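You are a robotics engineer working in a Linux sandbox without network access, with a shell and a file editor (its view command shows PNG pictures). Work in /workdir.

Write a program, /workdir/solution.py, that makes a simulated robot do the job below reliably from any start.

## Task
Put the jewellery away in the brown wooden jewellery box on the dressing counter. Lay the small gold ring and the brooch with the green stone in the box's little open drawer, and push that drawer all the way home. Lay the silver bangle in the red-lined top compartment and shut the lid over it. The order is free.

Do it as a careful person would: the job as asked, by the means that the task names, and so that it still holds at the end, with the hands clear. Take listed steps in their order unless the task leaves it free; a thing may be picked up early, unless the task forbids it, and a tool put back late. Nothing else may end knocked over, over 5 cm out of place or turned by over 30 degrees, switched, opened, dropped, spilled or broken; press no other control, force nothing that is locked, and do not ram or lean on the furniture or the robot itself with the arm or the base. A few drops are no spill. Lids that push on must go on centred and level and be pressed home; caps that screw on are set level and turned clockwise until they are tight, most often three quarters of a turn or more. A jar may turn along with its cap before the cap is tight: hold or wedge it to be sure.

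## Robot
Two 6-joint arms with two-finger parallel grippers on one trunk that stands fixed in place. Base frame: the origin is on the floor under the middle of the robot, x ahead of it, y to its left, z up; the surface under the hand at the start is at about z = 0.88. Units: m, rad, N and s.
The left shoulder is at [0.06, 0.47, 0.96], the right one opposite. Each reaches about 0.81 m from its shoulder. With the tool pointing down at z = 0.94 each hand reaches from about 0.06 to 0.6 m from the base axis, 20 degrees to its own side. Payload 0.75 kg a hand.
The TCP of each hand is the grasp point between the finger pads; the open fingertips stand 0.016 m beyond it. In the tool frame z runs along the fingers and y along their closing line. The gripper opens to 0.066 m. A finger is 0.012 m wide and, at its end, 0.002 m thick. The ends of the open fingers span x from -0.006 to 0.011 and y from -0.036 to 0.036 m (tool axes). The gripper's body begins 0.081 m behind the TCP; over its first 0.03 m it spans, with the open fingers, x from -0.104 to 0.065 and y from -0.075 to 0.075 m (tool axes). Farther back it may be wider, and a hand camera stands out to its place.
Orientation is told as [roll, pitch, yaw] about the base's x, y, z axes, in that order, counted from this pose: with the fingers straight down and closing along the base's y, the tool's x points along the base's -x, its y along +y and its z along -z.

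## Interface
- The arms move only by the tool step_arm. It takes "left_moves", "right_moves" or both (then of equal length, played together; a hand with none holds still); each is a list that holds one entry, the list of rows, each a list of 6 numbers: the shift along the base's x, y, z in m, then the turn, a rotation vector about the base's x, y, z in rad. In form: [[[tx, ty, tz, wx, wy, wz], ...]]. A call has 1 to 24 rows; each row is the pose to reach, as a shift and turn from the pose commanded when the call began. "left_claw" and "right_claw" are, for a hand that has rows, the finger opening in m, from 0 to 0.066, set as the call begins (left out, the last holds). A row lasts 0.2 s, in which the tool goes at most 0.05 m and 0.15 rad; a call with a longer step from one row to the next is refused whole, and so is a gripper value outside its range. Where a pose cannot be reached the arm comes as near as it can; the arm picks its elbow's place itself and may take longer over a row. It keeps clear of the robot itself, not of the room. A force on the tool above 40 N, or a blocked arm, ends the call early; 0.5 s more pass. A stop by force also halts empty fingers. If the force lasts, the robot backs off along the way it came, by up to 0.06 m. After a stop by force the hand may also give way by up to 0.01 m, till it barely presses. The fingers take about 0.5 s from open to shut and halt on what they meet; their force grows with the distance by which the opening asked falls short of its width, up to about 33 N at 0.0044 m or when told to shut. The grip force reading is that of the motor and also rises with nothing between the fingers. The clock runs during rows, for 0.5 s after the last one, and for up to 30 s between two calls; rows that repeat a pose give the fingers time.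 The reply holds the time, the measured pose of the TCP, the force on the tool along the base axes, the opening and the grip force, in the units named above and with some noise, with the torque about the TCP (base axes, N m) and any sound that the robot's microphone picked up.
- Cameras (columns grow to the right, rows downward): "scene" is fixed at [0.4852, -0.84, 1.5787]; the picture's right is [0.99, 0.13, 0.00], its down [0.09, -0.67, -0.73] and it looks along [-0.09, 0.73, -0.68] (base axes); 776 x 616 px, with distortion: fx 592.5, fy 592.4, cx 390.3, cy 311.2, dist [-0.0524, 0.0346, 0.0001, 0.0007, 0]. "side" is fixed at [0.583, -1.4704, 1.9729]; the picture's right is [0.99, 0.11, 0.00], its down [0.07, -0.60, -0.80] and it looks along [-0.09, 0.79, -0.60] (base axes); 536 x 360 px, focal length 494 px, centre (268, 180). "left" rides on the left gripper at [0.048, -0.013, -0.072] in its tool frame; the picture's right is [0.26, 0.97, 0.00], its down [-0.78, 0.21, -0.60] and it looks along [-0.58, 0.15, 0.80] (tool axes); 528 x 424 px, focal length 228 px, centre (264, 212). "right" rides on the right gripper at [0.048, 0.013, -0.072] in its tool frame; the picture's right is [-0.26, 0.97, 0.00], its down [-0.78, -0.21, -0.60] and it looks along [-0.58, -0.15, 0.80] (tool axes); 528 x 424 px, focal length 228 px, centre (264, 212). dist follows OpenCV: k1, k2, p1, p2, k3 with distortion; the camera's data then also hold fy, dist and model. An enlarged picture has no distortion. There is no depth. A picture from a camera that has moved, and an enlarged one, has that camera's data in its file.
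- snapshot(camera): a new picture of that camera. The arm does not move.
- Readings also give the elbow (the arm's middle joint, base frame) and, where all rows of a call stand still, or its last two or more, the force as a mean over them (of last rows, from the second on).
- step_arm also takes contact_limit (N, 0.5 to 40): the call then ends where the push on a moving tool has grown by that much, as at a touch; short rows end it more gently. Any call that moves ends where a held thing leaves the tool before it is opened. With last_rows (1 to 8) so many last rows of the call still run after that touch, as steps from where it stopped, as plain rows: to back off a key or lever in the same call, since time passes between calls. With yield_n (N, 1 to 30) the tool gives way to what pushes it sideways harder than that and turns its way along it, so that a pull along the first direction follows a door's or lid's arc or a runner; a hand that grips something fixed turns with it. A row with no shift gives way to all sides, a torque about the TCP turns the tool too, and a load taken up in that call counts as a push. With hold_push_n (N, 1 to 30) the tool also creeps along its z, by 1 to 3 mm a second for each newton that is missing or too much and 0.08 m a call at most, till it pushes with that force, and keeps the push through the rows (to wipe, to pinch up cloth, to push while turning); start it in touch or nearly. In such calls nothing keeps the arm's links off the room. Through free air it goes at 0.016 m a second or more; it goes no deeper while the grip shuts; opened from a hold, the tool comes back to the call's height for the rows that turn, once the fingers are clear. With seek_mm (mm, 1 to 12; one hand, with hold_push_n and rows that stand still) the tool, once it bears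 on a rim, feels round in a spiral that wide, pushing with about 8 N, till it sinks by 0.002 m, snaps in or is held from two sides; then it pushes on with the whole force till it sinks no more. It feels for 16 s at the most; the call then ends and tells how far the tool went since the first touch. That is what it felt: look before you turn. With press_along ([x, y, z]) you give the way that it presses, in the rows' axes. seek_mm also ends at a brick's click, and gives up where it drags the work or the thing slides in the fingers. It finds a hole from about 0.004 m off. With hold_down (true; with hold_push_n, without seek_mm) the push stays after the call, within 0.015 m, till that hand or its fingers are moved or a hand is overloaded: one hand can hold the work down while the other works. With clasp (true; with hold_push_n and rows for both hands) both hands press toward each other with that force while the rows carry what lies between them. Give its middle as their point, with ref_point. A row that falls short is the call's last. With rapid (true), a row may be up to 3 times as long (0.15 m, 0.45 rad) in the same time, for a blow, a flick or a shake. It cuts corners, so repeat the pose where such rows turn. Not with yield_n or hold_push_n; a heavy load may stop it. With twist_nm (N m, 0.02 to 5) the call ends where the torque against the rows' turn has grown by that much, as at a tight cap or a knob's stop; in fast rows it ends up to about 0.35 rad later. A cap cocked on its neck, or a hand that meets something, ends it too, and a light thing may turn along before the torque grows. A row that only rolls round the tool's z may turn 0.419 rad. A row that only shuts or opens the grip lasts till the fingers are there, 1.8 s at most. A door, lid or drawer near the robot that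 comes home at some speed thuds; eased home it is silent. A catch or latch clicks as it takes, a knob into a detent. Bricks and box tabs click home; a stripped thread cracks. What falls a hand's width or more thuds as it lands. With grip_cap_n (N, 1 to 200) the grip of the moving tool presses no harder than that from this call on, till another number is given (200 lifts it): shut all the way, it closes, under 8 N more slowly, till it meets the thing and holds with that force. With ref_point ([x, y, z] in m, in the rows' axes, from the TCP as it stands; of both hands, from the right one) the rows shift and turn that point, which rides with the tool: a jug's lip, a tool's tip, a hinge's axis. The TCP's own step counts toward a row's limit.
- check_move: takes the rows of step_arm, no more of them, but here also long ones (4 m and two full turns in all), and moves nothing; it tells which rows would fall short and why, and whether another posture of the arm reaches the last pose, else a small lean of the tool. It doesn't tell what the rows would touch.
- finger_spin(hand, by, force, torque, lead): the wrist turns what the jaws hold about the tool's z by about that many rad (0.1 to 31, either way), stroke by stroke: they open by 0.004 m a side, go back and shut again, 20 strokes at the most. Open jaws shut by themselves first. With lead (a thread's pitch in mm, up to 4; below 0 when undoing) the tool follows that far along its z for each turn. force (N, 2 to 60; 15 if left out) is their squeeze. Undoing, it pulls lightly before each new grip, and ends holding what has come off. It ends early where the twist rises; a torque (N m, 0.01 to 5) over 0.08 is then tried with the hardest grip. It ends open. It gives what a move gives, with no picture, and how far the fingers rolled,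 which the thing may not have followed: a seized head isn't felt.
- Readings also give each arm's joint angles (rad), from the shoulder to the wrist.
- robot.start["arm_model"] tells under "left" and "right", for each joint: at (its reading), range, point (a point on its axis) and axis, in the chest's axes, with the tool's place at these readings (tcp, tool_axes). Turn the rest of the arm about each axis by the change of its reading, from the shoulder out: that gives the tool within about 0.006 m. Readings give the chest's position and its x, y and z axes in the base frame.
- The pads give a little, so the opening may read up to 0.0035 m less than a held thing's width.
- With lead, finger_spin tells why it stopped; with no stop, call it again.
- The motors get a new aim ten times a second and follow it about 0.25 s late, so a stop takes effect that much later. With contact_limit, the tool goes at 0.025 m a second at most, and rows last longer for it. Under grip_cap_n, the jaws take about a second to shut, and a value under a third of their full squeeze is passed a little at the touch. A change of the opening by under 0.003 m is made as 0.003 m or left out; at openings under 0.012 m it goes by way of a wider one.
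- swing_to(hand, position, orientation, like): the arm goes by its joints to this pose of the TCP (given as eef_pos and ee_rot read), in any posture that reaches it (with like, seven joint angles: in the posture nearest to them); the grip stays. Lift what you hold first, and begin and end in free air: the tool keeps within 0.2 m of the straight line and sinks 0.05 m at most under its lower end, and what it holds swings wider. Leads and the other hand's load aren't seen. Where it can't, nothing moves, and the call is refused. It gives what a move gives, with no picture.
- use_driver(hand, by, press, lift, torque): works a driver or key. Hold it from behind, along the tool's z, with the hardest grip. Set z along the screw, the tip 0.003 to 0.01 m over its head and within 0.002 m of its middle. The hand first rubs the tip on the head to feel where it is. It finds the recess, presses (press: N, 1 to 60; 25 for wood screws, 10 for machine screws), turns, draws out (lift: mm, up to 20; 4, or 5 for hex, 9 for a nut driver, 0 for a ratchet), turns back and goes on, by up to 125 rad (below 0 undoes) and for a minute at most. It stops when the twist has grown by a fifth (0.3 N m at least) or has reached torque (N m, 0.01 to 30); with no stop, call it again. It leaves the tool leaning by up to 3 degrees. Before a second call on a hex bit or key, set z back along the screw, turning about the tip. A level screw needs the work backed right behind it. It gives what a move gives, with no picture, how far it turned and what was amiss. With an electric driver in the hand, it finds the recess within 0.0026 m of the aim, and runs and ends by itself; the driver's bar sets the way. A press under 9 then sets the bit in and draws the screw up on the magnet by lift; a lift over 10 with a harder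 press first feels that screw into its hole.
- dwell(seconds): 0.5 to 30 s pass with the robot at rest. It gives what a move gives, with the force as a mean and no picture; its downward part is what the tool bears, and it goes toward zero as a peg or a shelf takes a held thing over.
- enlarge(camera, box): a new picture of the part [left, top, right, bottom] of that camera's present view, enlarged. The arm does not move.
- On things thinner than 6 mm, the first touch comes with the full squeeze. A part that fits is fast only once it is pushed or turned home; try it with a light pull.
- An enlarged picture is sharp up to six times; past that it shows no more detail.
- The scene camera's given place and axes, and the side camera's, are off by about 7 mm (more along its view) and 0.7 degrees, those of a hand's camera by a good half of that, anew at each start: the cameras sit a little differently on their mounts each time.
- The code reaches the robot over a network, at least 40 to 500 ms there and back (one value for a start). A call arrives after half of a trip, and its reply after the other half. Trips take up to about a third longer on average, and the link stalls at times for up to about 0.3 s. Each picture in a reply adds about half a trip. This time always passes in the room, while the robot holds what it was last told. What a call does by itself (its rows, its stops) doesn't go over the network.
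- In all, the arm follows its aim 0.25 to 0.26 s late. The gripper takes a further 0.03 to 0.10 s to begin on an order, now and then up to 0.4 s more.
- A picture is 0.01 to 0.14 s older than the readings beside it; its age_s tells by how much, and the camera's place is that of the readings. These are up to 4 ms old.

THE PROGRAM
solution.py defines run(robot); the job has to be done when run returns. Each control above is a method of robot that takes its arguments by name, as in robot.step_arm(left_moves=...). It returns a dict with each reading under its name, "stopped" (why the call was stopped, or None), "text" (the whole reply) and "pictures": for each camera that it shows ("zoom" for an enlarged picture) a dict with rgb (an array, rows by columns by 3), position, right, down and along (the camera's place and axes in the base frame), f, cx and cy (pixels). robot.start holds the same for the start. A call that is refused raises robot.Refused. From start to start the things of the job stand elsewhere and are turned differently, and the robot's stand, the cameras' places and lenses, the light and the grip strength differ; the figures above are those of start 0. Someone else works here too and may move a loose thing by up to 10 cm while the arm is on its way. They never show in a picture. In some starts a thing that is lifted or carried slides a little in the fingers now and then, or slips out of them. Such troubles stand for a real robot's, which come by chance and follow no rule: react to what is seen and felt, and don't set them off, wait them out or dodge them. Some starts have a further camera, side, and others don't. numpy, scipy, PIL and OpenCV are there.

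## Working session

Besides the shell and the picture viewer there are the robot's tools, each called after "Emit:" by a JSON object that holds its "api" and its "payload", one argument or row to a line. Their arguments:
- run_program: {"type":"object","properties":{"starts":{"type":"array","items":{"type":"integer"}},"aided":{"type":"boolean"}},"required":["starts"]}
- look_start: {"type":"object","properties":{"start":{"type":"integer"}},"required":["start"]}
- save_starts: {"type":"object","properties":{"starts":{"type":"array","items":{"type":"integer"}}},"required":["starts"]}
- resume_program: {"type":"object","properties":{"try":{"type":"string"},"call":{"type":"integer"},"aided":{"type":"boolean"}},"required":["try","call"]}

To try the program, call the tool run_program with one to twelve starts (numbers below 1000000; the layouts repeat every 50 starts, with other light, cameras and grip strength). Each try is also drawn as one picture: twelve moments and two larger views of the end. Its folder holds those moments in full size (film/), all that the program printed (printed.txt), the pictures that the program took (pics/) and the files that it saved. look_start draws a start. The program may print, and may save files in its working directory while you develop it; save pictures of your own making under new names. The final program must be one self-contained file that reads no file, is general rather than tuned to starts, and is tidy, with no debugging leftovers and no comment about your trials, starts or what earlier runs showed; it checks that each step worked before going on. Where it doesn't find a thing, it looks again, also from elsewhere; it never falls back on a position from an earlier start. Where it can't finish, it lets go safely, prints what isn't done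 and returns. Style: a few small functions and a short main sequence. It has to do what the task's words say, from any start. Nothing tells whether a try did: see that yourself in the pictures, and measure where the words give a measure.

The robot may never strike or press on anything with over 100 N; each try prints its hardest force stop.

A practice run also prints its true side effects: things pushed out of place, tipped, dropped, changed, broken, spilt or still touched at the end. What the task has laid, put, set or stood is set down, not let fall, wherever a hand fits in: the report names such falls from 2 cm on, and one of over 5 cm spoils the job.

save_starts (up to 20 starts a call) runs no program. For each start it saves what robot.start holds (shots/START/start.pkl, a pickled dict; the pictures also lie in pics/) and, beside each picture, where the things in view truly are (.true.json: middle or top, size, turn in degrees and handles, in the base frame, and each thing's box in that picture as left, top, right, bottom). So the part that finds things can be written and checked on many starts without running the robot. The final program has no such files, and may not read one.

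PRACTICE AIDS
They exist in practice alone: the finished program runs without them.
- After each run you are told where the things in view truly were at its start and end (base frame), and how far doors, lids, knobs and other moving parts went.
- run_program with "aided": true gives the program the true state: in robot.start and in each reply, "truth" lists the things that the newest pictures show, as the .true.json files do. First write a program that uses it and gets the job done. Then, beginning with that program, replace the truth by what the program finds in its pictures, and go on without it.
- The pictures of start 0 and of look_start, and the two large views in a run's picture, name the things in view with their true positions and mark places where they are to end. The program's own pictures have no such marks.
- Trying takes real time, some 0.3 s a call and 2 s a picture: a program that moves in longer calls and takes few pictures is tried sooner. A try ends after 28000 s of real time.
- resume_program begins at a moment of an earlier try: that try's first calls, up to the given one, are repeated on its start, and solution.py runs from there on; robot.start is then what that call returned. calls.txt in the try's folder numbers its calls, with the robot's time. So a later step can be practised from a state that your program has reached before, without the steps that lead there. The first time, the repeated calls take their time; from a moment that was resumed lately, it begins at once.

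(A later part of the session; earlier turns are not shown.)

Emit:
{"api": "run_program", "payload": {
  "starts": [3045,3102,3157,3213,3268,3324,3379,3431,3486,3543]
}}

```text
start 3045: the program ran to its end; ended at 394 s after 279 calls; force stops 0; side effects: none; picture: runs/041_start3045/film.png
truly, at the start (base frame, m): ring middle [0.525, -0.145, 0.887], turned 180.0 degrees; jewel box drawer top [0.211, 0.205, 0.891], turned -83.0 degrees; brooch middle [0.502, -0.107, 0.887], turned -160.0 degrees; jewellery box drawer middle [0.21, 0.205, 0.895], slid to 0.06 (shut 0.0, open 0.06); bangle middle [0.51, -0.21, 0.888], turned -180.0 degrees; jewel box top [0.274, 0.213, 0.919], turned -83.0 degrees; jewellery box lid middle [0.321, 0.219, 1.0], turned to 85.0 degrees (shut 0.0, open 85.0); jewellery box middle [0.274, 0.213, 0.914], turned -83.0 degrees; toothpaste pump pump middle [0.515, -0.577, 1.027], slid to -0.0 (shut 0.0, open 0.012); toothpaste pump middle [0.52, -0.58, 0.943], turned -120.0 degrees; rinse bowl middle [0.518, -0.395, 0.91], turned -180.0 degrees; wax pot middle [0.515, 0.28, 0.908], turned -90.0 degrees; night guard middle [0.532, -0.505, 0.885], turned -100.0 degrees; gel brush middle [0.472, 0.07, 0.888], turned -178.0 degrees; nail tip card middle [0.518, 0.11, 0.885], turned -90.0 degrees; wax warmer dial middle [0.572, 0.28, 0.91], turned to 0.0 degrees (shut 0.0, open 120.0)
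truly, at the end (base frame, m): ring middle [0.262, 0.193, 0.894], turned -143.0 degrees; jewel box drawer top [0.27, 0.212, 0.891], turned -83.0 degrees; brooch middle [0.256, 0.241, 0.894], turned -144.0 degrees; jewellery box drawer middle [0.27, 0.212, 0.895], slid to 0.0 (shut 0.0, open 0.06); bangle middle [0.281, 0.188, 0.923], turned -166.0 degrees; jewel box top [0.274, 0.213, 0.919], turned -83.0 degrees; jewellery box lid middle [0.271, 0.212, 0.953], turned to -0.0 degrees (shut 0.0, open 85.0); toothpaste pump pump middle [0.515, -0.577, 1.027], slid to -0.0 (shut 0.0, open 0.012); toothpaste pump middle [0.52, -0.58, 0.943], turned -120.0 degrees; heated roller middle [0.52, 0.71, 0.91], turned -180.0 degrees; face cloth middle [0.514, 0.47, 0.886], its own corners [[0.561, 0.571, 0.883], [0.56, 0.57, 0.889], [0.552, 0.373, 0.889], [0.558, 0.372, 0.883]], 54% lying open; jewellery box middle [0.274, 0.213, 0.914], turned -83.0 degrees; night guard middle [0.532, -0.505, 0.885], turned -100.0 degrees
truly, parts that move: jewellery box drawer slides from 0 (shut) to 60 (open) mm: 60 at the start, -0 to 60 on the way, 0 at the end; jewellery box lid turns from 0 (shut) to 85 (open) degrees: 85 at the start, -0 to 85 on the way, -0 at the end; toothpaste pump pump slides from 0 (shut) to 12 (open) mm: -0 at the start, -0 to -0 on the way, -0 at the end; wax warmer dial turns from 0 (shut) to 120 (open) degrees: 0 at the start, 0 to 0 on the way, 0 at the end; wax warmer lid turns from 0 (shut) to 105 (open) degrees: -0 at the start, -0 to -0 on the way, -0 at the end; ultrasonic start button slides from 0 (shut) to 3 (open) mm: -0 at the start, -0 to -0 on the way, -0 at the end; ultrasonic cleaner lid turns from 0 (shut) to 105 (open) degrees: -0 at the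 start, -0 to -0 on the way, -0 at the end; nail lamp button slides from 0 (shut) to 3 (open) mm: -0 at the start, -0 to -0 on the way, -0 at the end
The jewellery is put away.

start 3102: the program ran to its end; ended at 424 s after 275 calls; force stops 0; side effects: none; picture: runs/041_start3102/film.png
truly, at the start (base frame, m): ring middle [0.575, -0.295, 0.887], turned 180.0 degrees; jewel box drawer top [0.346, 0.214, 0.891], turned -64.0 degrees; brooch middle [0.552, -0.257, 0.887], turned -160.0 degrees; jewellery box drawer middle [0.345, 0.214, 0.895], slid to 0.06 (shut 0.0, open 0.06); bangle middle [0.56, -0.36, 0.888], turned -180.0 degrees; jewel box top [0.403, 0.242, 0.919], turned -64.0 degrees; jewellery box lid middle [0.446, 0.263, 1.0], turned to 85.0 degrees (shut 0.0, open 85.0); jewellery box middle [0.403, 0.242, 0.914], turned -64.0 degrees; wax pot middle [0.565, 0.13, 0.908], turned -90.0 degrees; rinse bowl middle [0.568, -0.545, 0.91], turned -180.0 degrees; toothpaste pump pump middle [0.565, -0.727, 1.027], slid to -0.0 (shut 0.0, open 0.012); face cloth middle [0.564, 0.32, 0.886], its own corners [[0.611, 0.421, 0.883], [0.61, 0.42, 0.889], [0.602, 0.223, 0.889], [0.608, 0.222, 0.883]], 54% lying open; wax warmer dial middle [0.622, 0.13, 0.91], turned to 0.0 degrees (shut 0.0, open 120.0); trinket dish middle [0.56, -0.315, 0.887], turned -90.0 degrees; facial steamer switch middle [0.626, 0.316, 0.915], slid to 0.0 (shut 0.0, open 0.012); ultrasonic start button middle [0.634, -0.335, 0.918], slid to -0.0 (shut 0.0, open 0.003)
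truly, at the end (base frame, m): ring middle [0.396, 0.218, 0.894], turned -117.0 degrees; jewel box drawer top [0.4, 0.241, 0.891], turned -64.0 degrees; brooch middle [0.378, 0.262, 0.894], turned -62.0 degrees; jewellery box drawer middle [0.4, 0.24, 0.895], slid to 0.0 (shut 0.0, open 0.06); bangle middle [0.417, 0.222, 0.923], turned -139.0 degrees; jewel box top [0.404, 0.242, 0.919], turned -64.0 degrees; jewellery box lid middle [0.401, 0.241, 0.953], turned to -0.0 degrees (shut 0.0, open 85.0); toothpaste pump pump middle [0.565, -0.727, 1.027], slid to -0.0 (shut 0.0, open 0.012)
truly, parts that move: jewellery box drawer slides from 0 (shut) to 60 (open) mm: 60 at the start, -0 to 60 on the way, 0 at the end; jewellery box lid turns from 0 (shut) to 85 (open) degrees: 85 at the start, -0 to 85 on the way, -0 at the end; toothpaste pump pump slides from 0 (shut) to 12 (open) mm: -0 at the start, -0 to -0 on the way, -0 at the end; wax warmer dial turns from 0 (shut) to 120 (open) degrees: 0 at the start, 0 to 0 on the way, 0 at the end; facial steamer switch slides from 0 (shut) to 12 (open) mm: 0 at the start, 0 to 0 on the way, 0 at the end; ultrasonic start button slides from 0 (shut) to 3 (open) mm: -0 at the start, -0 to -0 on the way, -0 at the end; wax warmer lid turns from 0 (shut) to 105 (open) degrees: -0 at the start, -0 to -0 on the way, -0 at the end; ultrasonic cleaner lid turns from 0 (shut) to 105 (open) degrees: -0 at the start, -0 to -0 on the way, -0 at the end
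Trouble: the brooch is not where it was.
The jewellery is put away.

start 3157: the program ran to its end; ended at 519 s after 286 calls; force stops 0; side effects: none; picture: runs/041_start3157/film.png
truly, at the start (base frame, m): ring middle [0.525, -0.245, 0.887], turned 180.0 degrees; jewel box drawer top [0.371, 0.172, 0.891], turned 106.0 degrees; brooch middle [0.502, -0.207, 0.887], turned -160.0 degrees; jewellery box drawer middle [0.372, 0.172, 0.895], slid to 0.06 (shut 0.0, open 0.06); bangle middle [0.51, -0.31, 0.888], turned -180.0 degrees; jewel box top [0.31, 0.154, 0.919], turned 106.0 degrees; jewellery box lid middle [0.264, 0.141, 1.0], turned to 85.0 degrees (shut 0.0, open 85.0); jewellery box middle [0.31, 0.154, 0.914], turned 106.0 degrees; gel brush middle [0.472, -0.03, 0.888], turned -178.0 degrees; wax pot middle [0.515, 0.18, 0.908], turned -90.0 degrees; nail gel pot middle [0.54, -0.085, 0.891], turned 180.0 degrees; nail tip card middle [0.518, 0.01, 0.885], turned -90.0 degrees; wax warmer dial middle [0.572, 0.18, 0.91], turned to 0.0 degrees (shut 0.0, open 120.0); trinket dish middle [0.51, -0.265, 0.887], turned -90.0 degrees; face cloth middle [0.514, 0.37, 0.886], its own corners [[0.561, 0.471, 0.883], [0.56, 0.47, 0.889], [0.552, 0.273, 0.889], [0.558, 0.272, 0.883]], 54% lying open; wax warmer lid middle [0.662, 0.18, 1.004], turned to -0.0 degrees (shut 0.0, open 105.0)
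truly, at the end (base frame, m): ring middle [0.316, 0.176, 0.894], turned -143.0 degrees; jewel box drawer top [0.314, 0.156, 0.891], turned 106.0 degrees; brooch middle [0.332, 0.133, 0.894], turned -165.0 degrees; jewellery box drawer middle [0.314, 0.156, 0.895], slid to 0.0 (shut 0.0, open 0.06); bangle middle [0.299, 0.178, 0.923], turned 76.0 degrees; jewel box top [0.31, 0.155, 0.919], turned 106.0 degrees; jewellery box lid middle [0.313, 0.155, 0.953], turned to -0.0 degrees (shut 0.0, open 85.0); toothpaste pump pump middle [0.515, -0.677, 1.027], slid to -0.0 (shut 0.0, open 0.012); heated roller middle [0.52, 0.61, 0.91], turned -180.0 degrees; toothpaste pump middle [0.52, -0.68, 0.943], turned -120.0 degrees; rinse bowl middle [0.518, -0.495, 0.91], turned -180.0 degrees; night guard middle [0.532, -0.605, 0.885], turned -100.0 degrees
truly, parts that move: jewellery box drawer slides from 0 (shut) to 60 (open) mm: 60 at the start, -0 to 60 on the way, 0 at the end; jewellery box lid turns from 0 (shut) to 85 (open) degrees: 85 at the start, -0 to 85 on the way, -0 at the end; wax warmer dial turns from 0 (shut) to 120 (open) degrees: 0 at the start, 0 to 0 on the way, 0 at the end; wax warmer lid turns from 0 (shut) to 105 (open) degrees: -0 at the start, -0 to -0 on the way, -0 at the end; toothpaste pump pump slides from 0 (shut) to 12 (open) mm: -0 at the start, -0 to -0 on the way, -0 at the end; facial steamer switch slides from 0 (shut) to 12 (open) mm: 0 at the start, 0 to 0 on the way, 0 at the end; nail lamp button slides from 0 (shut) to 3 (open) mm: -0 at the start, -0 to -0 on the way, -0 at the end; ultrasonic start button slides from 0 (shut) to 3 (open) mm: -0 at the start, -0 to -0 on the way, -0 at the end
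The jewellery is put away.

start 3213: the program ran to its end; ended at 441 s after 278 calls; force stops 0; side effects: none; picture: runs/041_start3213/film.png
truly, at the start (base frame, m): ring middle [0.525, -0.395, 0.887], turned 180.0 degrees; jewel box drawer top [0.336, 0.014, 0.891], turned 154.0 degrees; brooch middle [0.502, -0.357, 0.887], turned -160.0 degrees; jewellery box drawer middle [0.336, 0.014, 0.895], slid to 0.06 (shut 0.0, open 0.06); bangle middle [0.51, -0.46, 0.888], turned -180.0 degrees; jewel box top [0.308, -0.044, 0.919], turned 154.0 degrees; jewellery box lid middle [0.287, -0.087, 1.0], turned to 85.0 degrees (shut 0.0, open 85.0); heated roller middle [0.52, 0.46, 0.91], turned -180.0 degrees; toothpaste pump pump middle [0.515, -0.827, 1.027], slid to -0.0 (shut 0.0, open 0.012); heated roller middle [0.623, 0.467, 0.95], turned 180.0 degrees; straightener arm middle [0.585, 0.59, 0.926], turned to -0.0 degrees (shut 0.0, open 8.0); heated roller middle [0.623, 0.415, 0.95], turned 180.0 degrees; heated roller middle [0.623, 0.363, 0.95], turned 180.0 degrees; heated roller set lid middle [0.649, 0.415, 0.968], turned to -0.0 degrees (shut 0.0, open 95.0); toothpaste pump middle [0.52, -0.83, 0.943], turned -120.0 degrees; rinse bowl middle [0.518, -0.645, 0.91], turned -180.0 degrees
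truly, at the end (base frame, m): ring middle [0.332, -0.039, 0.894], turned 158.0 degrees; brooch middle [0.286, -0.022, 0.894], turned 169.0 degrees; jewellery box drawer middle [0.31, -0.041, 0.895], slid to 0.0 (shut 0.0, open 0.06); bangle middle [0.304, -0.046, 0.923], turned -128.0 degrees; jewel box top [0.308, -0.045, 0.919], turned 154.0 degrees; jewellery box lid middle [0.31, -0.042, 0.953], turned to -0.0 degrees (shut 0.0, open 85.0); rinse bowl middle [0.518, -0.645, 0.91], turned -180.0 degrees; heated roller middle [0.52, 0.46, 0.91], turned -180.0 degrees; toothpaste pump pump middle [0.515, -0.827, 1.027], slid to -0.0 (shut 0.0, open 0.012)
truly, parts that move: jewellery box drawer slides from 0 (shut) to 60 (open) mm: 60 at the start, -0 to 60 on the way, 0 at the end; jewellery box lid turns from 0 (shut) to 85 (open) degrees: 85 at the start, -0 to 85 on the way, -0 at the end; toothpaste pump pump slides from 0 (shut) to 12 (open) mm: -0 at the start, -0 to -0 on the way, -0 at the end; straightener arm turns from 0 (shut) to 8 (open) degrees: -0 at the start, -0 to -0 on the way, -0 at the end; heated roller set lid turns from 0 (shut) to 95 (open) degrees: -0 at the start, -0 to -0 on the way, -0 at the end; wax warmer dial turns from 0 (shut) to 120 (open) degrees: 0 at the start, 0 to 0 on the way, 0 at the end; wax warmer lid turns from 0 (shut) to 105 (open) degrees: -0 at the start, -0 to -0 on the way, -0 at the end; ultrasonic start button slides from 0 (shut) to 3 (open) mm: -0 at the start, -0 to -0 on the way, -0 at the end
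The jewellery is put away.

start 3268: the program ran to its end; ended at 472 s after 297 calls; force stops 0; side effects: none; picture: runs/041_start3268/film.png
truly, at the start (base frame, m): ring middle [0.575, -0.195, 0.887], turned 180.0 degrees; jewel box drawer top [0.248, 0.173, 0.891], turned -95.0 degrees; brooch middle [0.552, -0.157, 0.887], turned -160.0 degrees; jewellery box drawer middle [0.248, 0.173, 0.895], slid to 0.06 (shut 0.0, open 0.06); bangle middle [0.56, -0.26, 0.888], turned 180.0 degrees; jewel box top [0.312, 0.167, 0.919], turned -95.0 degrees; jewellery box lid middle [0.36, 0.162, 1.0], turned to 85.0 degrees (shut 0.0, open 85.0); jewellery box middle [0.312, 0.167, 0.914], turned -95.0 degrees; wax pot middle [0.565, 0.23, 0.908], turned -90.0 degrees; gel brush middle [0.522, 0.02, 0.888], turned -178.0 degrees; nail tip card middle [0.568, 0.06, 0.885], turned -90.0 degrees; wax warmer dial middle [0.622, 0.23, 0.91], turned to 0.0 degrees (shut 0.0, open 120.0); trinket dish middle [0.56, -0.215, 0.887], turned -90.0 degrees; nail gel pot middle [0.59, -0.035, 0.891], turned 180.0 degrees; wax warmer lid middle [0.712, 0.23, 1.004], turned to -0.0 degrees (shut 0.0, open 105.0); face cloth middle [0.565, 0.42, 0.886], its own corners [[0.612, 0.521, 0.883], [0.61, 0.519, 0.889], [0.603, 0.323, 0.889], [0.608, 0.322, 0.883]], 54% lying open
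truly, at the end (base frame, m): ring middle [0.292, 0.148, 0.894], turned -148.0 degrees; brooch middle [0.298, 0.198, 0.894], turned 180.0 degrees; jewellery box drawer middle [0.308, 0.167, 0.895], slid to 0.0 (shut 0.0, open 0.06); jewel box top [0.312, 0.167, 0.919], turned -95.0 degrees; jewellery box lid middle [0.309, 0.167, 0.953], turned to -0.0 degrees (shut 0.0, open 85.0); toothpaste pump pump middle [0.565, -0.627, 1.027], slid to -0.0 (shut 0.0, open 0.012)
truly, parts that move: jewellery box drawer slides from 0 (shut) to 60 (open) mm: 60 at the start, -0 to 60 on the way, 0 at the end; jewellery box lid turns from 0 (shut) to 85 (open) degrees: 85 at the start, -0 to 85 on the way, -0 at the end; wax warmer dial turns from 0 (shut) to 120 (open) degrees: 0 at the start, 0 to 0 on the way, 0 at the end; wax warmer lid turns from 0 (shut) to 105 (open) degrees: -0 at the start, -0 to -0 on the way, -0 at the end; toothpaste pump pump slides from 0 (shut) to 12 (open) mm: -0 at the start, -0 to -0 on the way, -0 at the end; ultrasonic start button slides from 0 (shut) to 3 (open) mm: -0 at the start, -0 to -0 on the way, -0 at the end; ultrasonic cleaner lid turns from 0 (shut) to 105 (open) degrees: -0 at the start, -0 to -0 on the way, -0 at the end; nail lamp button slides from 0 (shut) to 3 (open) mm: -0 at the start, -0 to -0 on the way, -0 at the end
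Trouble: the brooch is not where it was.
The jewellery is put away.

start 3324: the program ran to its end; ended at 329 s after 182 calls; force stops 0; side effects: none; picture: runs/041_start3324/film.png
truly, at the start (base frame, m): ring middle [0.525, -0.395, 0.887], turned 180.0 degrees; jewel box drawer top [0.327, 0.033, 0.891], turned 57.0 degrees; brooch middle [0.502, -0.357, 0.887], turned -160.0 degrees; jewellery box drawer middle [0.327, 0.033, 0.895], slid to 0.06 (shut 0.0, open 0.06); bangle middle [0.51, -0.46, 0.888], turned 180.0 degrees; jewel box top [0.273, 0.068, 0.919], turned 57.0 degrees; jewellery box lid middle [0.233, 0.094, 1.0], turned to 85.0 degrees (shut 0.0, open 85.0); gel brush middle [0.472, -0.18, 0.888], turned -178.0 degrees; heated roller middle [0.52, 0.46, 0.91], turned 180.0 degrees; nail gel pot middle [0.54, -0.235, 0.891], turned 180.0 degrees; trinket dish middle [0.51, -0.415, 0.887], turned -90.0 degrees; nail tip card middle [0.518, -0.14, 0.885], turned -90.0 degrees; heated roller set switch middle [0.574, 0.451, 0.9], slid to -0.0 (shut 0.0, open 0.012); nail lamp button middle [0.64, -0.22, 0.969], slid to -0.0 (shut 0.0, open 0.003); heated roller middle [0.623, 0.467, 0.95], turned 180.0 degrees; straightener arm middle [0.585, 0.59, 0.926], turned to -0.0 degrees (shut 0.0, open 8.0)
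truly, at the end (base frame, m): ring middle [0.297, 0.077, 0.894], turned -50.0 degrees; brooch middle [0.271, 0.038, 0.894], turned -69.0 degrees; jewellery box drawer middle [0.277, 0.066, 0.895], slid to 0.0 (shut 0.0, open 0.06); bangle middle [0.269, 0.07, 0.923], turned -74.0 degrees; jewel box top [0.273, 0.068, 0.919], turned 57.0 degrees; jewellery box lid middle [0.275, 0.067, 0.953], turned to -0.0 degrees (shut 0.0, open 85.0); rinse bowl middle [0.518, -0.645, 0.91], turned 180.0 degrees; toothpaste pump pump middle [0.515, -0.827, 1.027], slid to -0.0 (shut 0.0, open 0.012); hair dryer filter grille middle [0.51, 0.762, 0.924], turned to -0.0 degrees (shut 0.0, open 110.0); heated roller middle [0.52, 0.46, 0.91], turned 180.0 degrees
truly, parts that move: jewellery box drawer slides from 0 (shut) to 60 (open) mm: 60 at the start, -0 to 60 on the way, 0 at the end; jewellery box lid turns from 0 (shut) to 85 (open) degrees: 85 at the start, -0 to 85 on the way, -0 at the end; heated roller set switch slides from 0 (shut) to 12 (open) mm: -0 at the start, -0 to -0 on the way, -0 at the end; nail lamp button slides from 0 (shut) to 3 (open) mm: -0 at the start, -0 to -0 on the way, -0 at the end; straightener arm turns from 0 (shut) to 8 (open) degrees: -0 at the start, -0 to -0 on the way, -0 at the end; heated roller set lid turns from 0 (shut) to 95 (open) degrees: -0 at the start, -0 to -0 on the way, -0 at the end; hair dryer filter grille turns from 0 (shut) to 110 (open) degrees: -0 at the start, -0 to -0 on the way, -0 at the end; wax warmer dial turns from 0 (shut) to 120 (open) degrees: 0 at the start, 0 to 0 on the way, 0 at the end
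The jewellery is put away.

start 3379: the program ran to its end; ended at 447 s after 296 calls; force stops 0; side effects: none; picture: runs/041_start3379/film.png
truly, at the start (base frame, m): ring middle [0.525, -0.145, 0.887], turned 180.0 degrees; jewel box drawer top [0.274, 0.176, 0.891], turned -128.0 degrees; brooch middle [0.502, -0.107, 0.887], turned -160.0 degrees; jewellery box drawer middle [0.273, 0.176, 0.895], slid to 0.06 (shut 0.0, open 0.06); bangle middle [0.51, -0.21, 0.888], turned -180.0 degrees; jewel box top [0.324, 0.136, 0.919], turned -128.0 degrees; jewellery box lid middle [0.362, 0.106, 1.0], turned to 85.0 degrees (shut 0.0, open 85.0); jewellery box middle [0.324, 0.136, 0.914], turned -128.0 degrees; toothpaste pump pump middle [0.515, -0.577, 1.027], slid to -0.0 (shut 0.0, open 0.012); toothpaste pump middle [0.52, -0.58, 0.943], turned -120.0 degrees; rinse bowl middle [0.518, -0.395, 0.91], turned -180.0 degrees; gel brush middle [0.472, 0.07, 0.888], turned -178.0 degrees; night guard middle [0.532, -0.505, 0.885], turned -100.0 degrees; nail tip card middle [0.518, 0.11, 0.885], turned -90.0 degrees; wax pot middle [0.515, 0.28, 0.908], turned -90.0 degrees; brush head middle [0.681, -0.535, 1.083], turned -90.0 degrees
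truly, at the end (base frame, m): ring middle [0.283, 0.116, 0.894], turned -172.0 degrees; jewel box drawer top [0.321, 0.138, 0.891], turned -128.0 degrees; brooch middle [0.333, 0.168, 0.894], turned -105.0 degrees; jewellery box drawer middle [0.32, 0.139, 0.895], slid to 0.0 (shut 0.0, open 0.06); bangle middle [0.306, 0.119, 0.923], turned -153.0 degrees; jewel box top [0.324, 0.136, 0.919], turned -128.0 degrees; jewellery box lid middle [0.322, 0.138, 0.953], turned to -0.0 degrees (shut 0.0, open 85.0); toothpaste pump pump middle [0.515, -0.577, 1.027], slid to -0.0 (shut 0.0, open 0.012); toothpaste pump middle [0.52, -0.58, 0.943], turned -120.0 degrees; night guard middle [0.532, -0.505, 0.885], turned -100.0 degrees
truly, parts that move: jewellery box drawer slides from 0 (shut) to 60 (open) mm: 60 at the start, -0 to 60 on the way, 0 at the end; jewellery box lid turns from 0 (shut) to 85 (open) degrees: 85 at the start, -0 to 85 on the way, -0 at the end; toothpaste pump pump slides from 0 (shut) to 12 (open) mm: -0 at the start, -0 to -0 on the way, -0 at the end; wax warmer dial turns from 0 (shut) to 120 (open) degrees: 0 at the start, 0 to 0 on the way, 0 at the end; nail lamp button slides from 0 (shut) to 3 (open) mm: -0 at the start, -0 to -0 on the way, -0 at the end; ultrasonic start button slides from 0 (shut) to 3 (open) mm: -0 at the start, -0 to -0 on the way, -0 at the end; ultrasonic cleaner lid turns from 0 (shut) to 105 (open) degrees: -0 at the start, -0 to -0 on the way, -0 at the end; water flosser dial turns from 0 (shut) to 120 (open) degrees: 0 at the start, 0 to 0 on the way, 0 at the end
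The jewellery is put away.

start 3431: the program ran to its end; ended at 428 s after 287 calls; force stops 0; side effects: none; picture: runs/041_start3431/film.png
truly, at the start (base frame, m): ring middle [0.525, -0.145, 0.887], turned 180.0 degrees; jewel box drawer top [0.4, 0.145, 0.891], turned 78.0 degrees; brooch middle [0.502, -0.107, 0.887], turned -160.0 degrees; jewellery box drawer middle [0.4, 0.145, 0.895], slid to 0.06 (shut 0.0, open 0.06); bangle middle [0.51, -0.21, 0.888], turned -180.0 degrees; jewel box top [0.337, 0.158, 0.919], turned 78.0 degrees; jewellery box lid middle [0.29, 0.168, 1.0], turned to 85.0 degrees (shut 0.0, open 85.0); jewellery box middle [0.337, 0.158, 0.914], turned 78.0 degrees; gel brush middle [0.472, 0.07, 0.888], turned -178.0 degrees; trinket dish middle [0.51, -0.165, 0.887], turned -90.0 degrees; nail tip card middle [0.518, 0.11, 0.885], turned -90.0 degrees; wax pot middle [0.515, 0.28, 0.908], turned -90.0 degrees; nail gel pot middle [0.54, 0.015, 0.891], turned 180.0 degrees; ultrasonic start button middle [0.584, -0.185, 0.918], slid to -0.0 (shut 0.0, open 0.003); nail lamp button middle [0.64, 0.03, 0.969], slid to -0.0 (shut 0.0, open 0.003); wax warmer dial middle [0.572, 0.28, 0.91], turned to 0.0 degrees (shut 0.0, open 120.0)
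truly, at the end (base frame, m): ring middle [0.347, 0.139, 0.894], turned 173.0 degrees; jewel box drawer top [0.337, 0.16, 0.891], turned 80.0 degrees; brooch middle [0.354, 0.185, 0.894], turned -175.0 degrees; jewellery box drawer middle [0.338, 0.16, 0.895], slid to 0.0 (shut 0.0, open 0.06); bangle middle [0.325, 0.135, 0.923], turned -159.0 degrees; jewel box top [0.333, 0.16, 0.919], turned 80.0 degrees; jewellery box lid middle [0.336, 0.16, 0.953], turned to -0.0 degrees (shut 0.0, open 85.0); toothpaste pump middle [0.52, -0.58, 0.943], turned -120.0 degrees; heated roller middle [0.52, 0.71, 0.91], turned -180.0 degrees; face cloth middle [0.514, 0.47, 0.886], its own corners [[0.561, 0.571, 0.883], [0.56, 0.57, 0.889], [0.552, 0.373, 0.889], [0.558, 0.372, 0.883]], 54% lying open; night guard middle [0.532, -0.505, 0.885], turned -100.0 degrees
truly, parts that move: jewellery box drawer slides from 0 (shut) to 60 (open) mm: 60 at the start, -0 to 60 on the way, 0 at the end; jewellery box lid turns from 0 (shut) to 85 (open) degrees: 85 at the start, -0 to 85 on the way, -0 at the end; ultrasonic start button slides from 0 (shut) to 3 (open) mm: -0 at the start, -0 to -0 on the way, -0 at the end; nail lamp button slides from 0 (shut) to 3 (open) mm: -0 at the start, -0 to -0 on the way, -0 at the end; wax warmer dial turns from 0 (shut) to 120 (open) degrees: 0 at the start, 0 to 0 on the way, 0 at the end; toothpaste pump pump slides from 0 (shut) to 12 (open) mm: -0 at the start, -0 to -0 on the way, -0 at the end; ultrasonic cleaner lid turns from 0 (shut) to 105 (open) degrees: -0 at the start, -0 to -0 on the way, -0 at the end; water flosser dial turns from 0 (shut) to 120 (open) degrees: 0 at the start, 0 to 0 on the way, 0 at the end
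The jewellery is put away.

start 3486: the program ran to its end; ended at 554 s after 305 calls; force stops 0; side effects: none; picture: runs/041_start3486/film.png
truly, at the start (base frame, m): ring middle [0.525, -0.345, 0.887], turned 180.0 degrees; jewel box drawer top [0.364, 0.135, 0.891], turned 112.0 degrees; brooch middle [0.502, -0.307, 0.887], turned -160.0 degrees; jewellery box drawer middle [0.365, 0.135, 0.895], slid to 0.06 (shut 0.0, open 0.06); bangle middle [0.51, -0.41, 0.888], turned 180.0 degrees; jewel box top [0.305, 0.111, 0.919], turned 112.0 degrees; jewellery box lid middle [0.261, 0.093, 1.0], turned to 85.0 degrees (shut 0.0, open 85.0); jewellery box middle [0.305, 0.111, 0.914], turned 112.0 degrees; gel brush middle [0.472, -0.13, 0.888], turned -178.0 degrees; wax pot middle [0.515, 0.08, 0.908], turned -90.0 degrees; nail tip card middle [0.518, -0.09, 0.885], turned -90.0 degrees; nail gel pot middle [0.54, -0.185, 0.891], turned 180.0 degrees; wax warmer dial middle [0.572, 0.08, 0.91], turned to 0.0 degrees (shut 0.0, open 120.0); face cloth middle [0.515, 0.27, 0.886], its own corners [[0.562, 0.371, 0.883], [0.56, 0.369, 0.889], [0.553, 0.173, 0.889], [0.558, 0.172, 0.883]], 54% lying open; facial steamer switch middle [0.576, 0.266, 0.915], slid to 0.0 (shut 0.0, open 0.012); nail lamp button middle [0.64, -0.17, 0.969], slid to -0.0 (shut 0.0, open 0.003)
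truly, at the end (base frame, m): ring middle [0.314, 0.126, 0.894], turned 127.0 degrees; jewel box drawer top [0.309, 0.113, 0.891], turned 112.0 degrees; brooch middle [0.33, 0.083, 0.894], turned 169.0 degrees; jewellery box drawer middle [0.309, 0.113, 0.895], slid to 0.0 (shut 0.0, open 0.06); bangle middle [0.295, 0.131, 0.923], turned 100.0 degrees; jewel box top [0.305, 0.111, 0.919], turned 112.0 degrees; jewellery box lid middle [0.308, 0.113, 0.953], turned to -0.0 degrees (shut 0.0, open 85.0); rinse bowl middle [0.518, -0.595, 0.91], turned 180.0 degrees; toothpaste pump pump middle [0.515, -0.777, 1.027], slid to -0.0 (shut 0.0, open 0.012); heated roller middle [0.52, 0.51, 0.91], turned 180.0 degrees; toothpaste pump middle [0.52, -0.78, 0.943], turned -120.0 degrees
truly, parts that move: jewellery box drawer slides from 0 (shut) to 60 (open) mm: 60 at the start, -0 to 60 on the way, 0 at the end; jewellery box lid turns from 0 (shut) to 85 (open) degrees: 85 at the start, -0 to 85 on the way, -0 at the end; wax warmer dial turns from 0 (shut) to 120 (open) degrees: 0 at the start, 0 to 0 on the way, 0 at the end; facial steamer switch slides from 0 (shut) to 12 (open) mm: 0 at the start, 0 to 0 on the way, 0 at the end; nail lamp button slides from 0 (shut) to 3 (open) mm: -0 at the start, -0 to -0 on the way, -0 at the end; toothpaste pump pump slides from 0 (shut) to 12 (open) mm: -0 at the start, -0 to -0 on the way, -0 at the end; ultrasonic cleaner lid turns from 0 (shut) to 105 (open) degrees: -0 at the start, -0 to -0 on the way, -0 at the end; ultrasonic start button slides from 0 (shut) to 3 (open) mm: -0 at the start, -0 to -0 on the way, -0 at the end
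Trouble: the right arm was stopped: stopped in row 13 (right hand): the held thing left the tool; the commanded pose is now the measured one.
The jewellery is put away.

start 3543: the program ran to its end; ended at 259 s after 169 calls; force stops 0; side effects: none; picture: runs/041_start3543/film.png
truly, at the start (base frame, m): ring middle [0.525, -0.395, 0.887], turned 180.0 degrees; jewel box drawer top [0.317, -0.047, 0.891], turned -7.0 degrees; brooch middle [0.502, -0.357, 0.887], turned -160.0 degrees; jewellery box drawer middle [0.317, -0.047, 0.895], slid to 0.06 (shut 0.0, open 0.06); bangle middle [0.51, -0.46, 0.888], turned 180.0 degrees; jewel box top [0.325, 0.017, 0.919], turned -7.0 degrees; jewellery box lid middle [0.331, 0.064, 1.0], turned to 85.0 degrees (shut 0.0, open 85.0); gel brush middle [0.472, -0.18, 0.888], turned -178.0 degrees; heated roller middle [0.52, 0.46, 0.91], turned 180.0 degrees; jewellery box middle [0.325, 0.017, 0.914], turned -7.0 degrees; nail tip card middle [0.518, -0.14, 0.885], turned -90.0 degrees; nail gel pot middle [0.54, -0.235, 0.891], turned 180.0 degrees; heated roller set switch middle [0.574, 0.451, 0.9], slid to -0.0 (shut 0.0, open 0.012); heated roller middle [0.623, 0.467, 0.95], turned 180.0 degrees; straightener arm middle [0.585, 0.59, 0.926], turned to -0.0 degrees (shut 0.0, open 8.0); heated roller middle [0.623, 0.415, 0.95], turned 180.0 degrees
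truly, at the end (base frame, m): ring middle [0.302, -0.002, 0.894], turned -113.0 degrees; brooch middle [0.351, -0.003, 0.894], turned -102.0 degrees; jewellery box drawer middle [0.325, 0.012, 0.895], slid to 0.0 (shut 0.0, open 0.06); bangle middle [0.351, 0.017, 0.923], turned -120.0 degrees; jewel box top [0.325, 0.017, 0.919], turned -7.0 degrees; jewellery box lid middle [0.325, 0.014, 0.953], turned to -0.0 degrees (shut 0.0, open 85.0); rinse bowl middle [0.518, -0.645, 0.91], turned 180.0 degrees; heated roller middle [0.52, 0.46, 0.91], turned 180.0 degrees; hair dryer filter grille middle [0.51, 0.762, 0.924], turned to -0.0 degrees (shut 0.0, open 110.0); toothpaste pump pump middle [0.515, -0.827, 1.027], slid to -0.0 (shut 0.0, open 0.012); trinket dish middle [0.513, -0.417, 0.887], turned -91.0 degrees
truly, parts that move: jewellery box drawer slides from 0 (shut) to 60 (open) mm: 60 at the start, -0 to 60 on the way, 0 at the end; jewellery box lid turns from 0 (shut) to 85 (open) degrees: 85 at the start, -0 to 85 on the way, -0 at the end; heated roller set switch slides from 0 (shut) to 12 (open) mm: -0 at the start, -0 to -0 on the way, -0 at the end; straightener arm turns from 0 (shut) to 8 (open) degrees: -0 at the start, -0 to -0 on the way, -0 at the end; heated roller set lid turns from 0 (shut) to 95 (open) degrees: -0 at the start, -0 to -0 on the way, -0 at the end; hair dryer filter grille turns from 0 (shut) to 110 (open) degrees: -0 at the start, -0 to -0 on the way, -0 at the end; wax warmer dial turns from 0 (shut) to 120 (open) degrees: 0 at the start, 0 to 0 on the way, 0 at the end; nail lamp button slides from 0 (shut) to 3 (open) mm: -0 at the start, -0 to -0 on the way, -0 at the end
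The jewellery is put away.
```

View /workdir/runs/041_start3268/film.png

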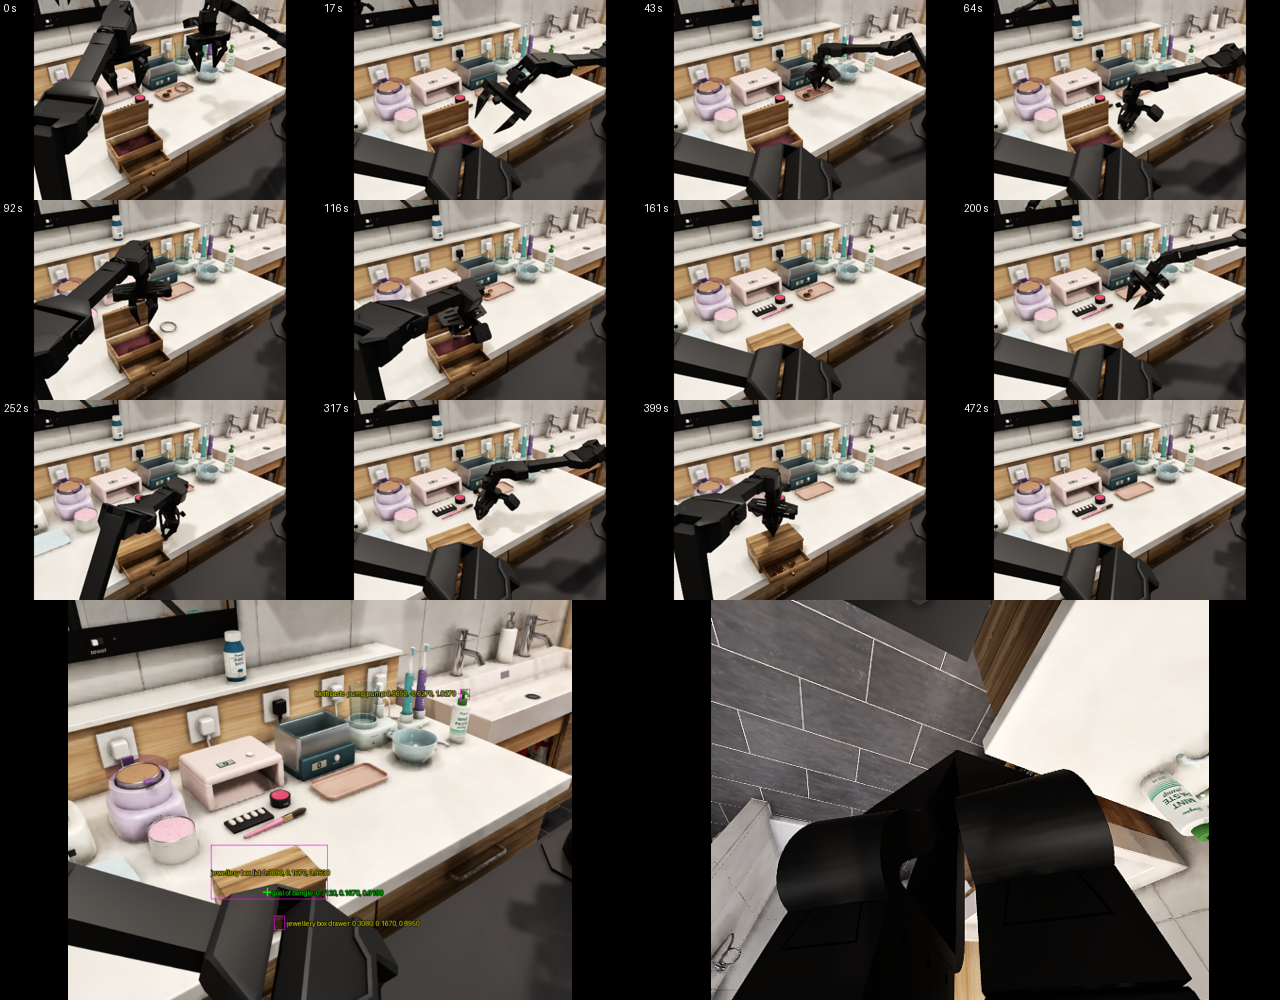

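View /workdir/runs/041_start3486/film.png

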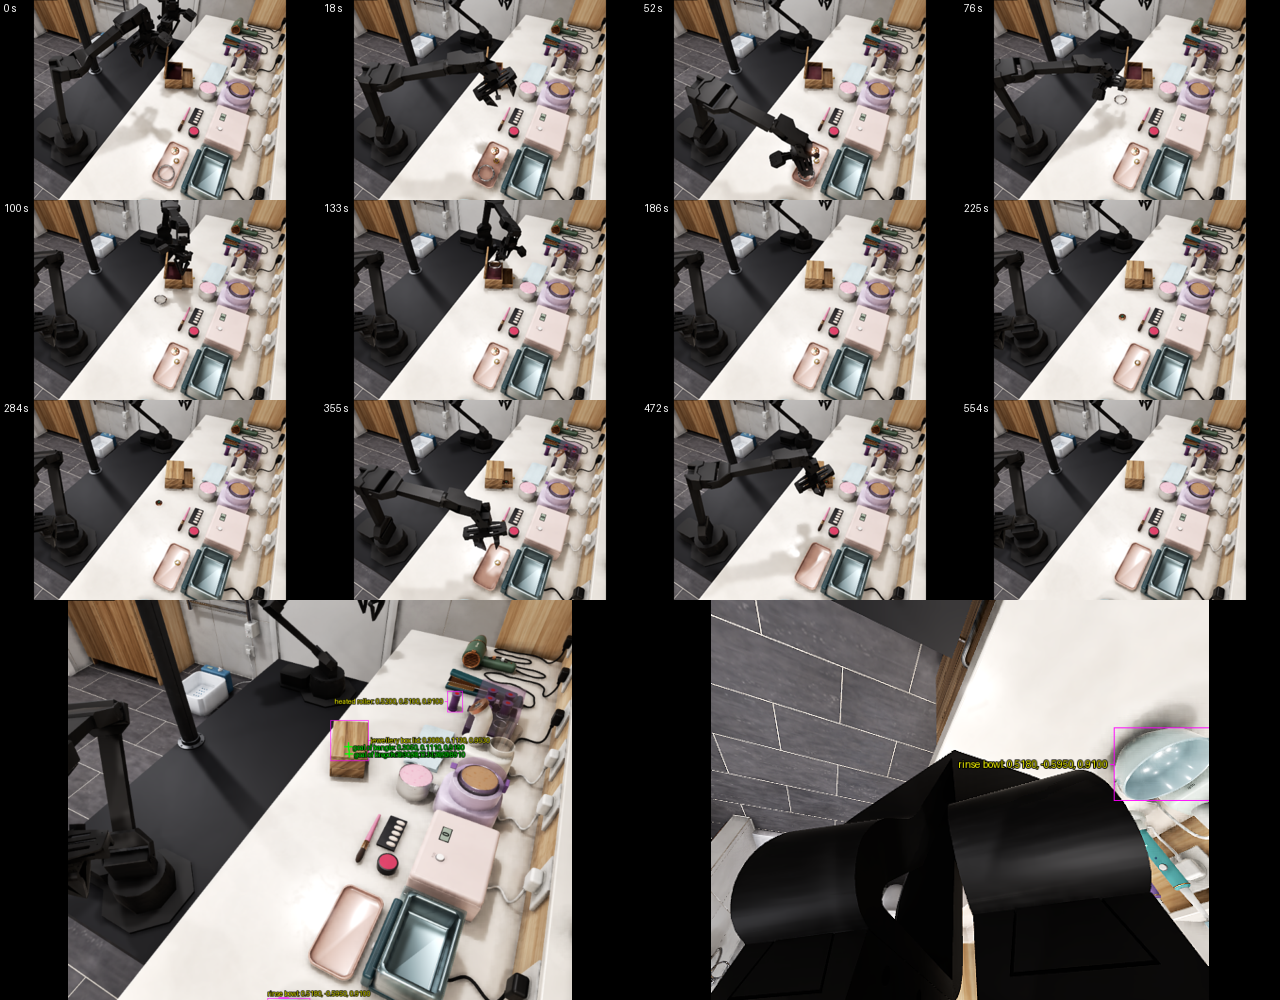

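```bash
cd /workdir && ls runs/041_start3268 runs/041_start3268/film && ls runs/041_start3268/pics | tail -30 && for s in 3102 3268 3486; do echo == $s; cat runs/041_start$s/printed.txt; done
```

```text
runs/041_start3268:
calls.txt
film
film.png
pics
printed.txt
solution.py

runs/041_start3268/film:
00_0s.png
01_17s.png
02_43s.png
03_64s.png
04_92s.png
05_116s.png
06_161s.png
07_200s.png
08_252s.png
09_317s.png
10_399s.png
11_472s.png
219_right.json
219_right.png
227_right.json
227_right.png
245_right.json
245_right.png
246_zoom.json
246_zoom.png
252_left.json
252_left.png
254_left.json
254_left.png
263_left.json
263_left.png
268_left.json
268_left.png
271_left.json
271_left.png
278_left.json
278_left.png
279_zoom.json
279_zoom.png
283_left.json
283_left.png
298_right.json
298_right.png
306_right.json
306_right.png
336_left.json
336_left.png
== 3102
Trouble: the brooch is not where it was.
The jewellery is put away.
== 3268
Trouble: the brooch is not where it was.
The jewellery is put away.
== 3486
Trouble: the right arm was stopped: stopped in row 13 (right hand): the held thing left the tool; the commanded pose is now the measured one.
The jewellery is put away.
```

```bash
cd /workdir && ls runs/041_start3268/pics/*.png | xargs -n1 basename | tr '\n' ' '; echo; sed -n 60,125p runs/041_start3268/calls.txt | cut -c1-120
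```

```text
000_left.png 000_right.png 000_scene.png 000_side.png 006_scene.png 007_side.png 008_scene.png 012_right.png 016_right.png 017_zoom.png 023_right.png 028_right.png 038_right.png 059_right.png 060_zoom.png 067_left.png 071_left.png 076_left.png 087_left.png 092_left.png 096_left.png 104_left.png 105_zoom.png 118_left.png 123_right.png 124_zoom.png 128_right.png 130_right.png 140_right.png 159_right.png 160_zoom.png 165_left.png 169_scene.png 170_side.png 174_left.png 175_zoom.png 178_left.png 180_left.png 189_left.png 194_left.png 197_left.png 205_left.png 206_zoom.png 211_right.png 212_zoom.png 217_right.png 219_right.png 227_right.png 245_right.png 246_zoom.png 252_left.png 254_left.png 263_left.png 268_left.png 271_left.png 278_left.png 279_zoom.png 283_left.png 298_right.png 306_right.png 336_left.png 
60 100.1 s step_arm
61 100.2 s snapshot
62 101.2 s step_arm
63 102.1 s step_arm
64 103.0 s step_arm
65 103.8 s step_arm
66 104.7 s step_arm
67 105.5 s step_arm
68 106.3 s step_arm
69 107.2 s step_arm
70 108.0 s step_arm
71 108.1 s snapshot
72 109.5 s step_arm
73 110.9 s step_arm
74 114.0 s step_arm
75 114.2 s snapshot
76 115.7 s step_arm
77 116.5 s step_arm
78 116.6 s snapshot
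79 118.1 s step_arm
80 119.0 s step_arm
81 120.7 s step_arm
82 122.3 s step_arm
83 123.7 s step_arm
84 125.9 s step_arm
85 126.1 s snapshot
86 131.2 s enlarge
87 132.9 s step_arm
88 135.7 s step_arm
89 136.8 s step_arm
90 138.0 s step_arm
91 143.5 s step_arm
92 147.1 s step_arm
93 148.4 s step_arm
94 150.1 s step_arm
95 152.2 s step_arm
96 152.3 s snapshot
97 160.8 s step_arm
98 164.5 s step_arm
99 165.5 s step_arm
100 165.7 s snapshot
101 166.0 s enlarge
102 169.9 s step_arm
103 173.4 s step_arm
104 173.6 s snapshot
105 174.9 s step_arm
106 175.0 s snapshot
107 176.0 s step_arm
108 176.8 s step_arm
109 177.7 s step_arm
110 178.5 s step_arm
111 179.4 s step_arm
112 180.2 s step_arm
113 181.1 s step_arm
114 181.9 s step_arm
115 182.0 s snapshot
116 183.8 s step_arm
117 185.2 s step_arm
118 188.4 s step_arm
119 189.4 s step_arm
120 190.2 s step_arm
121 191.1 s step_arm
122 191.9 s step_arm
123 192.7 s step_arm
124 193.6 s step_arm
125 194.4 s step_arm
```

```bash
cd /workdir && python -c "
from PIL import Image
d='runs/041_start3268/pics/'
n=['096_left','104_left','105_zoom','118_left']
im=Image.new('RGB',(1056,848))
for i,k in enumerate(n):
    a=Image.open(d+k+'.png').convert('RGB'); a.thumbnail((528,424)); im.paste(a,((i%2)*528,(i//2)*424))
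im.save('chk3268.png')"
```

```text
(no output)
```

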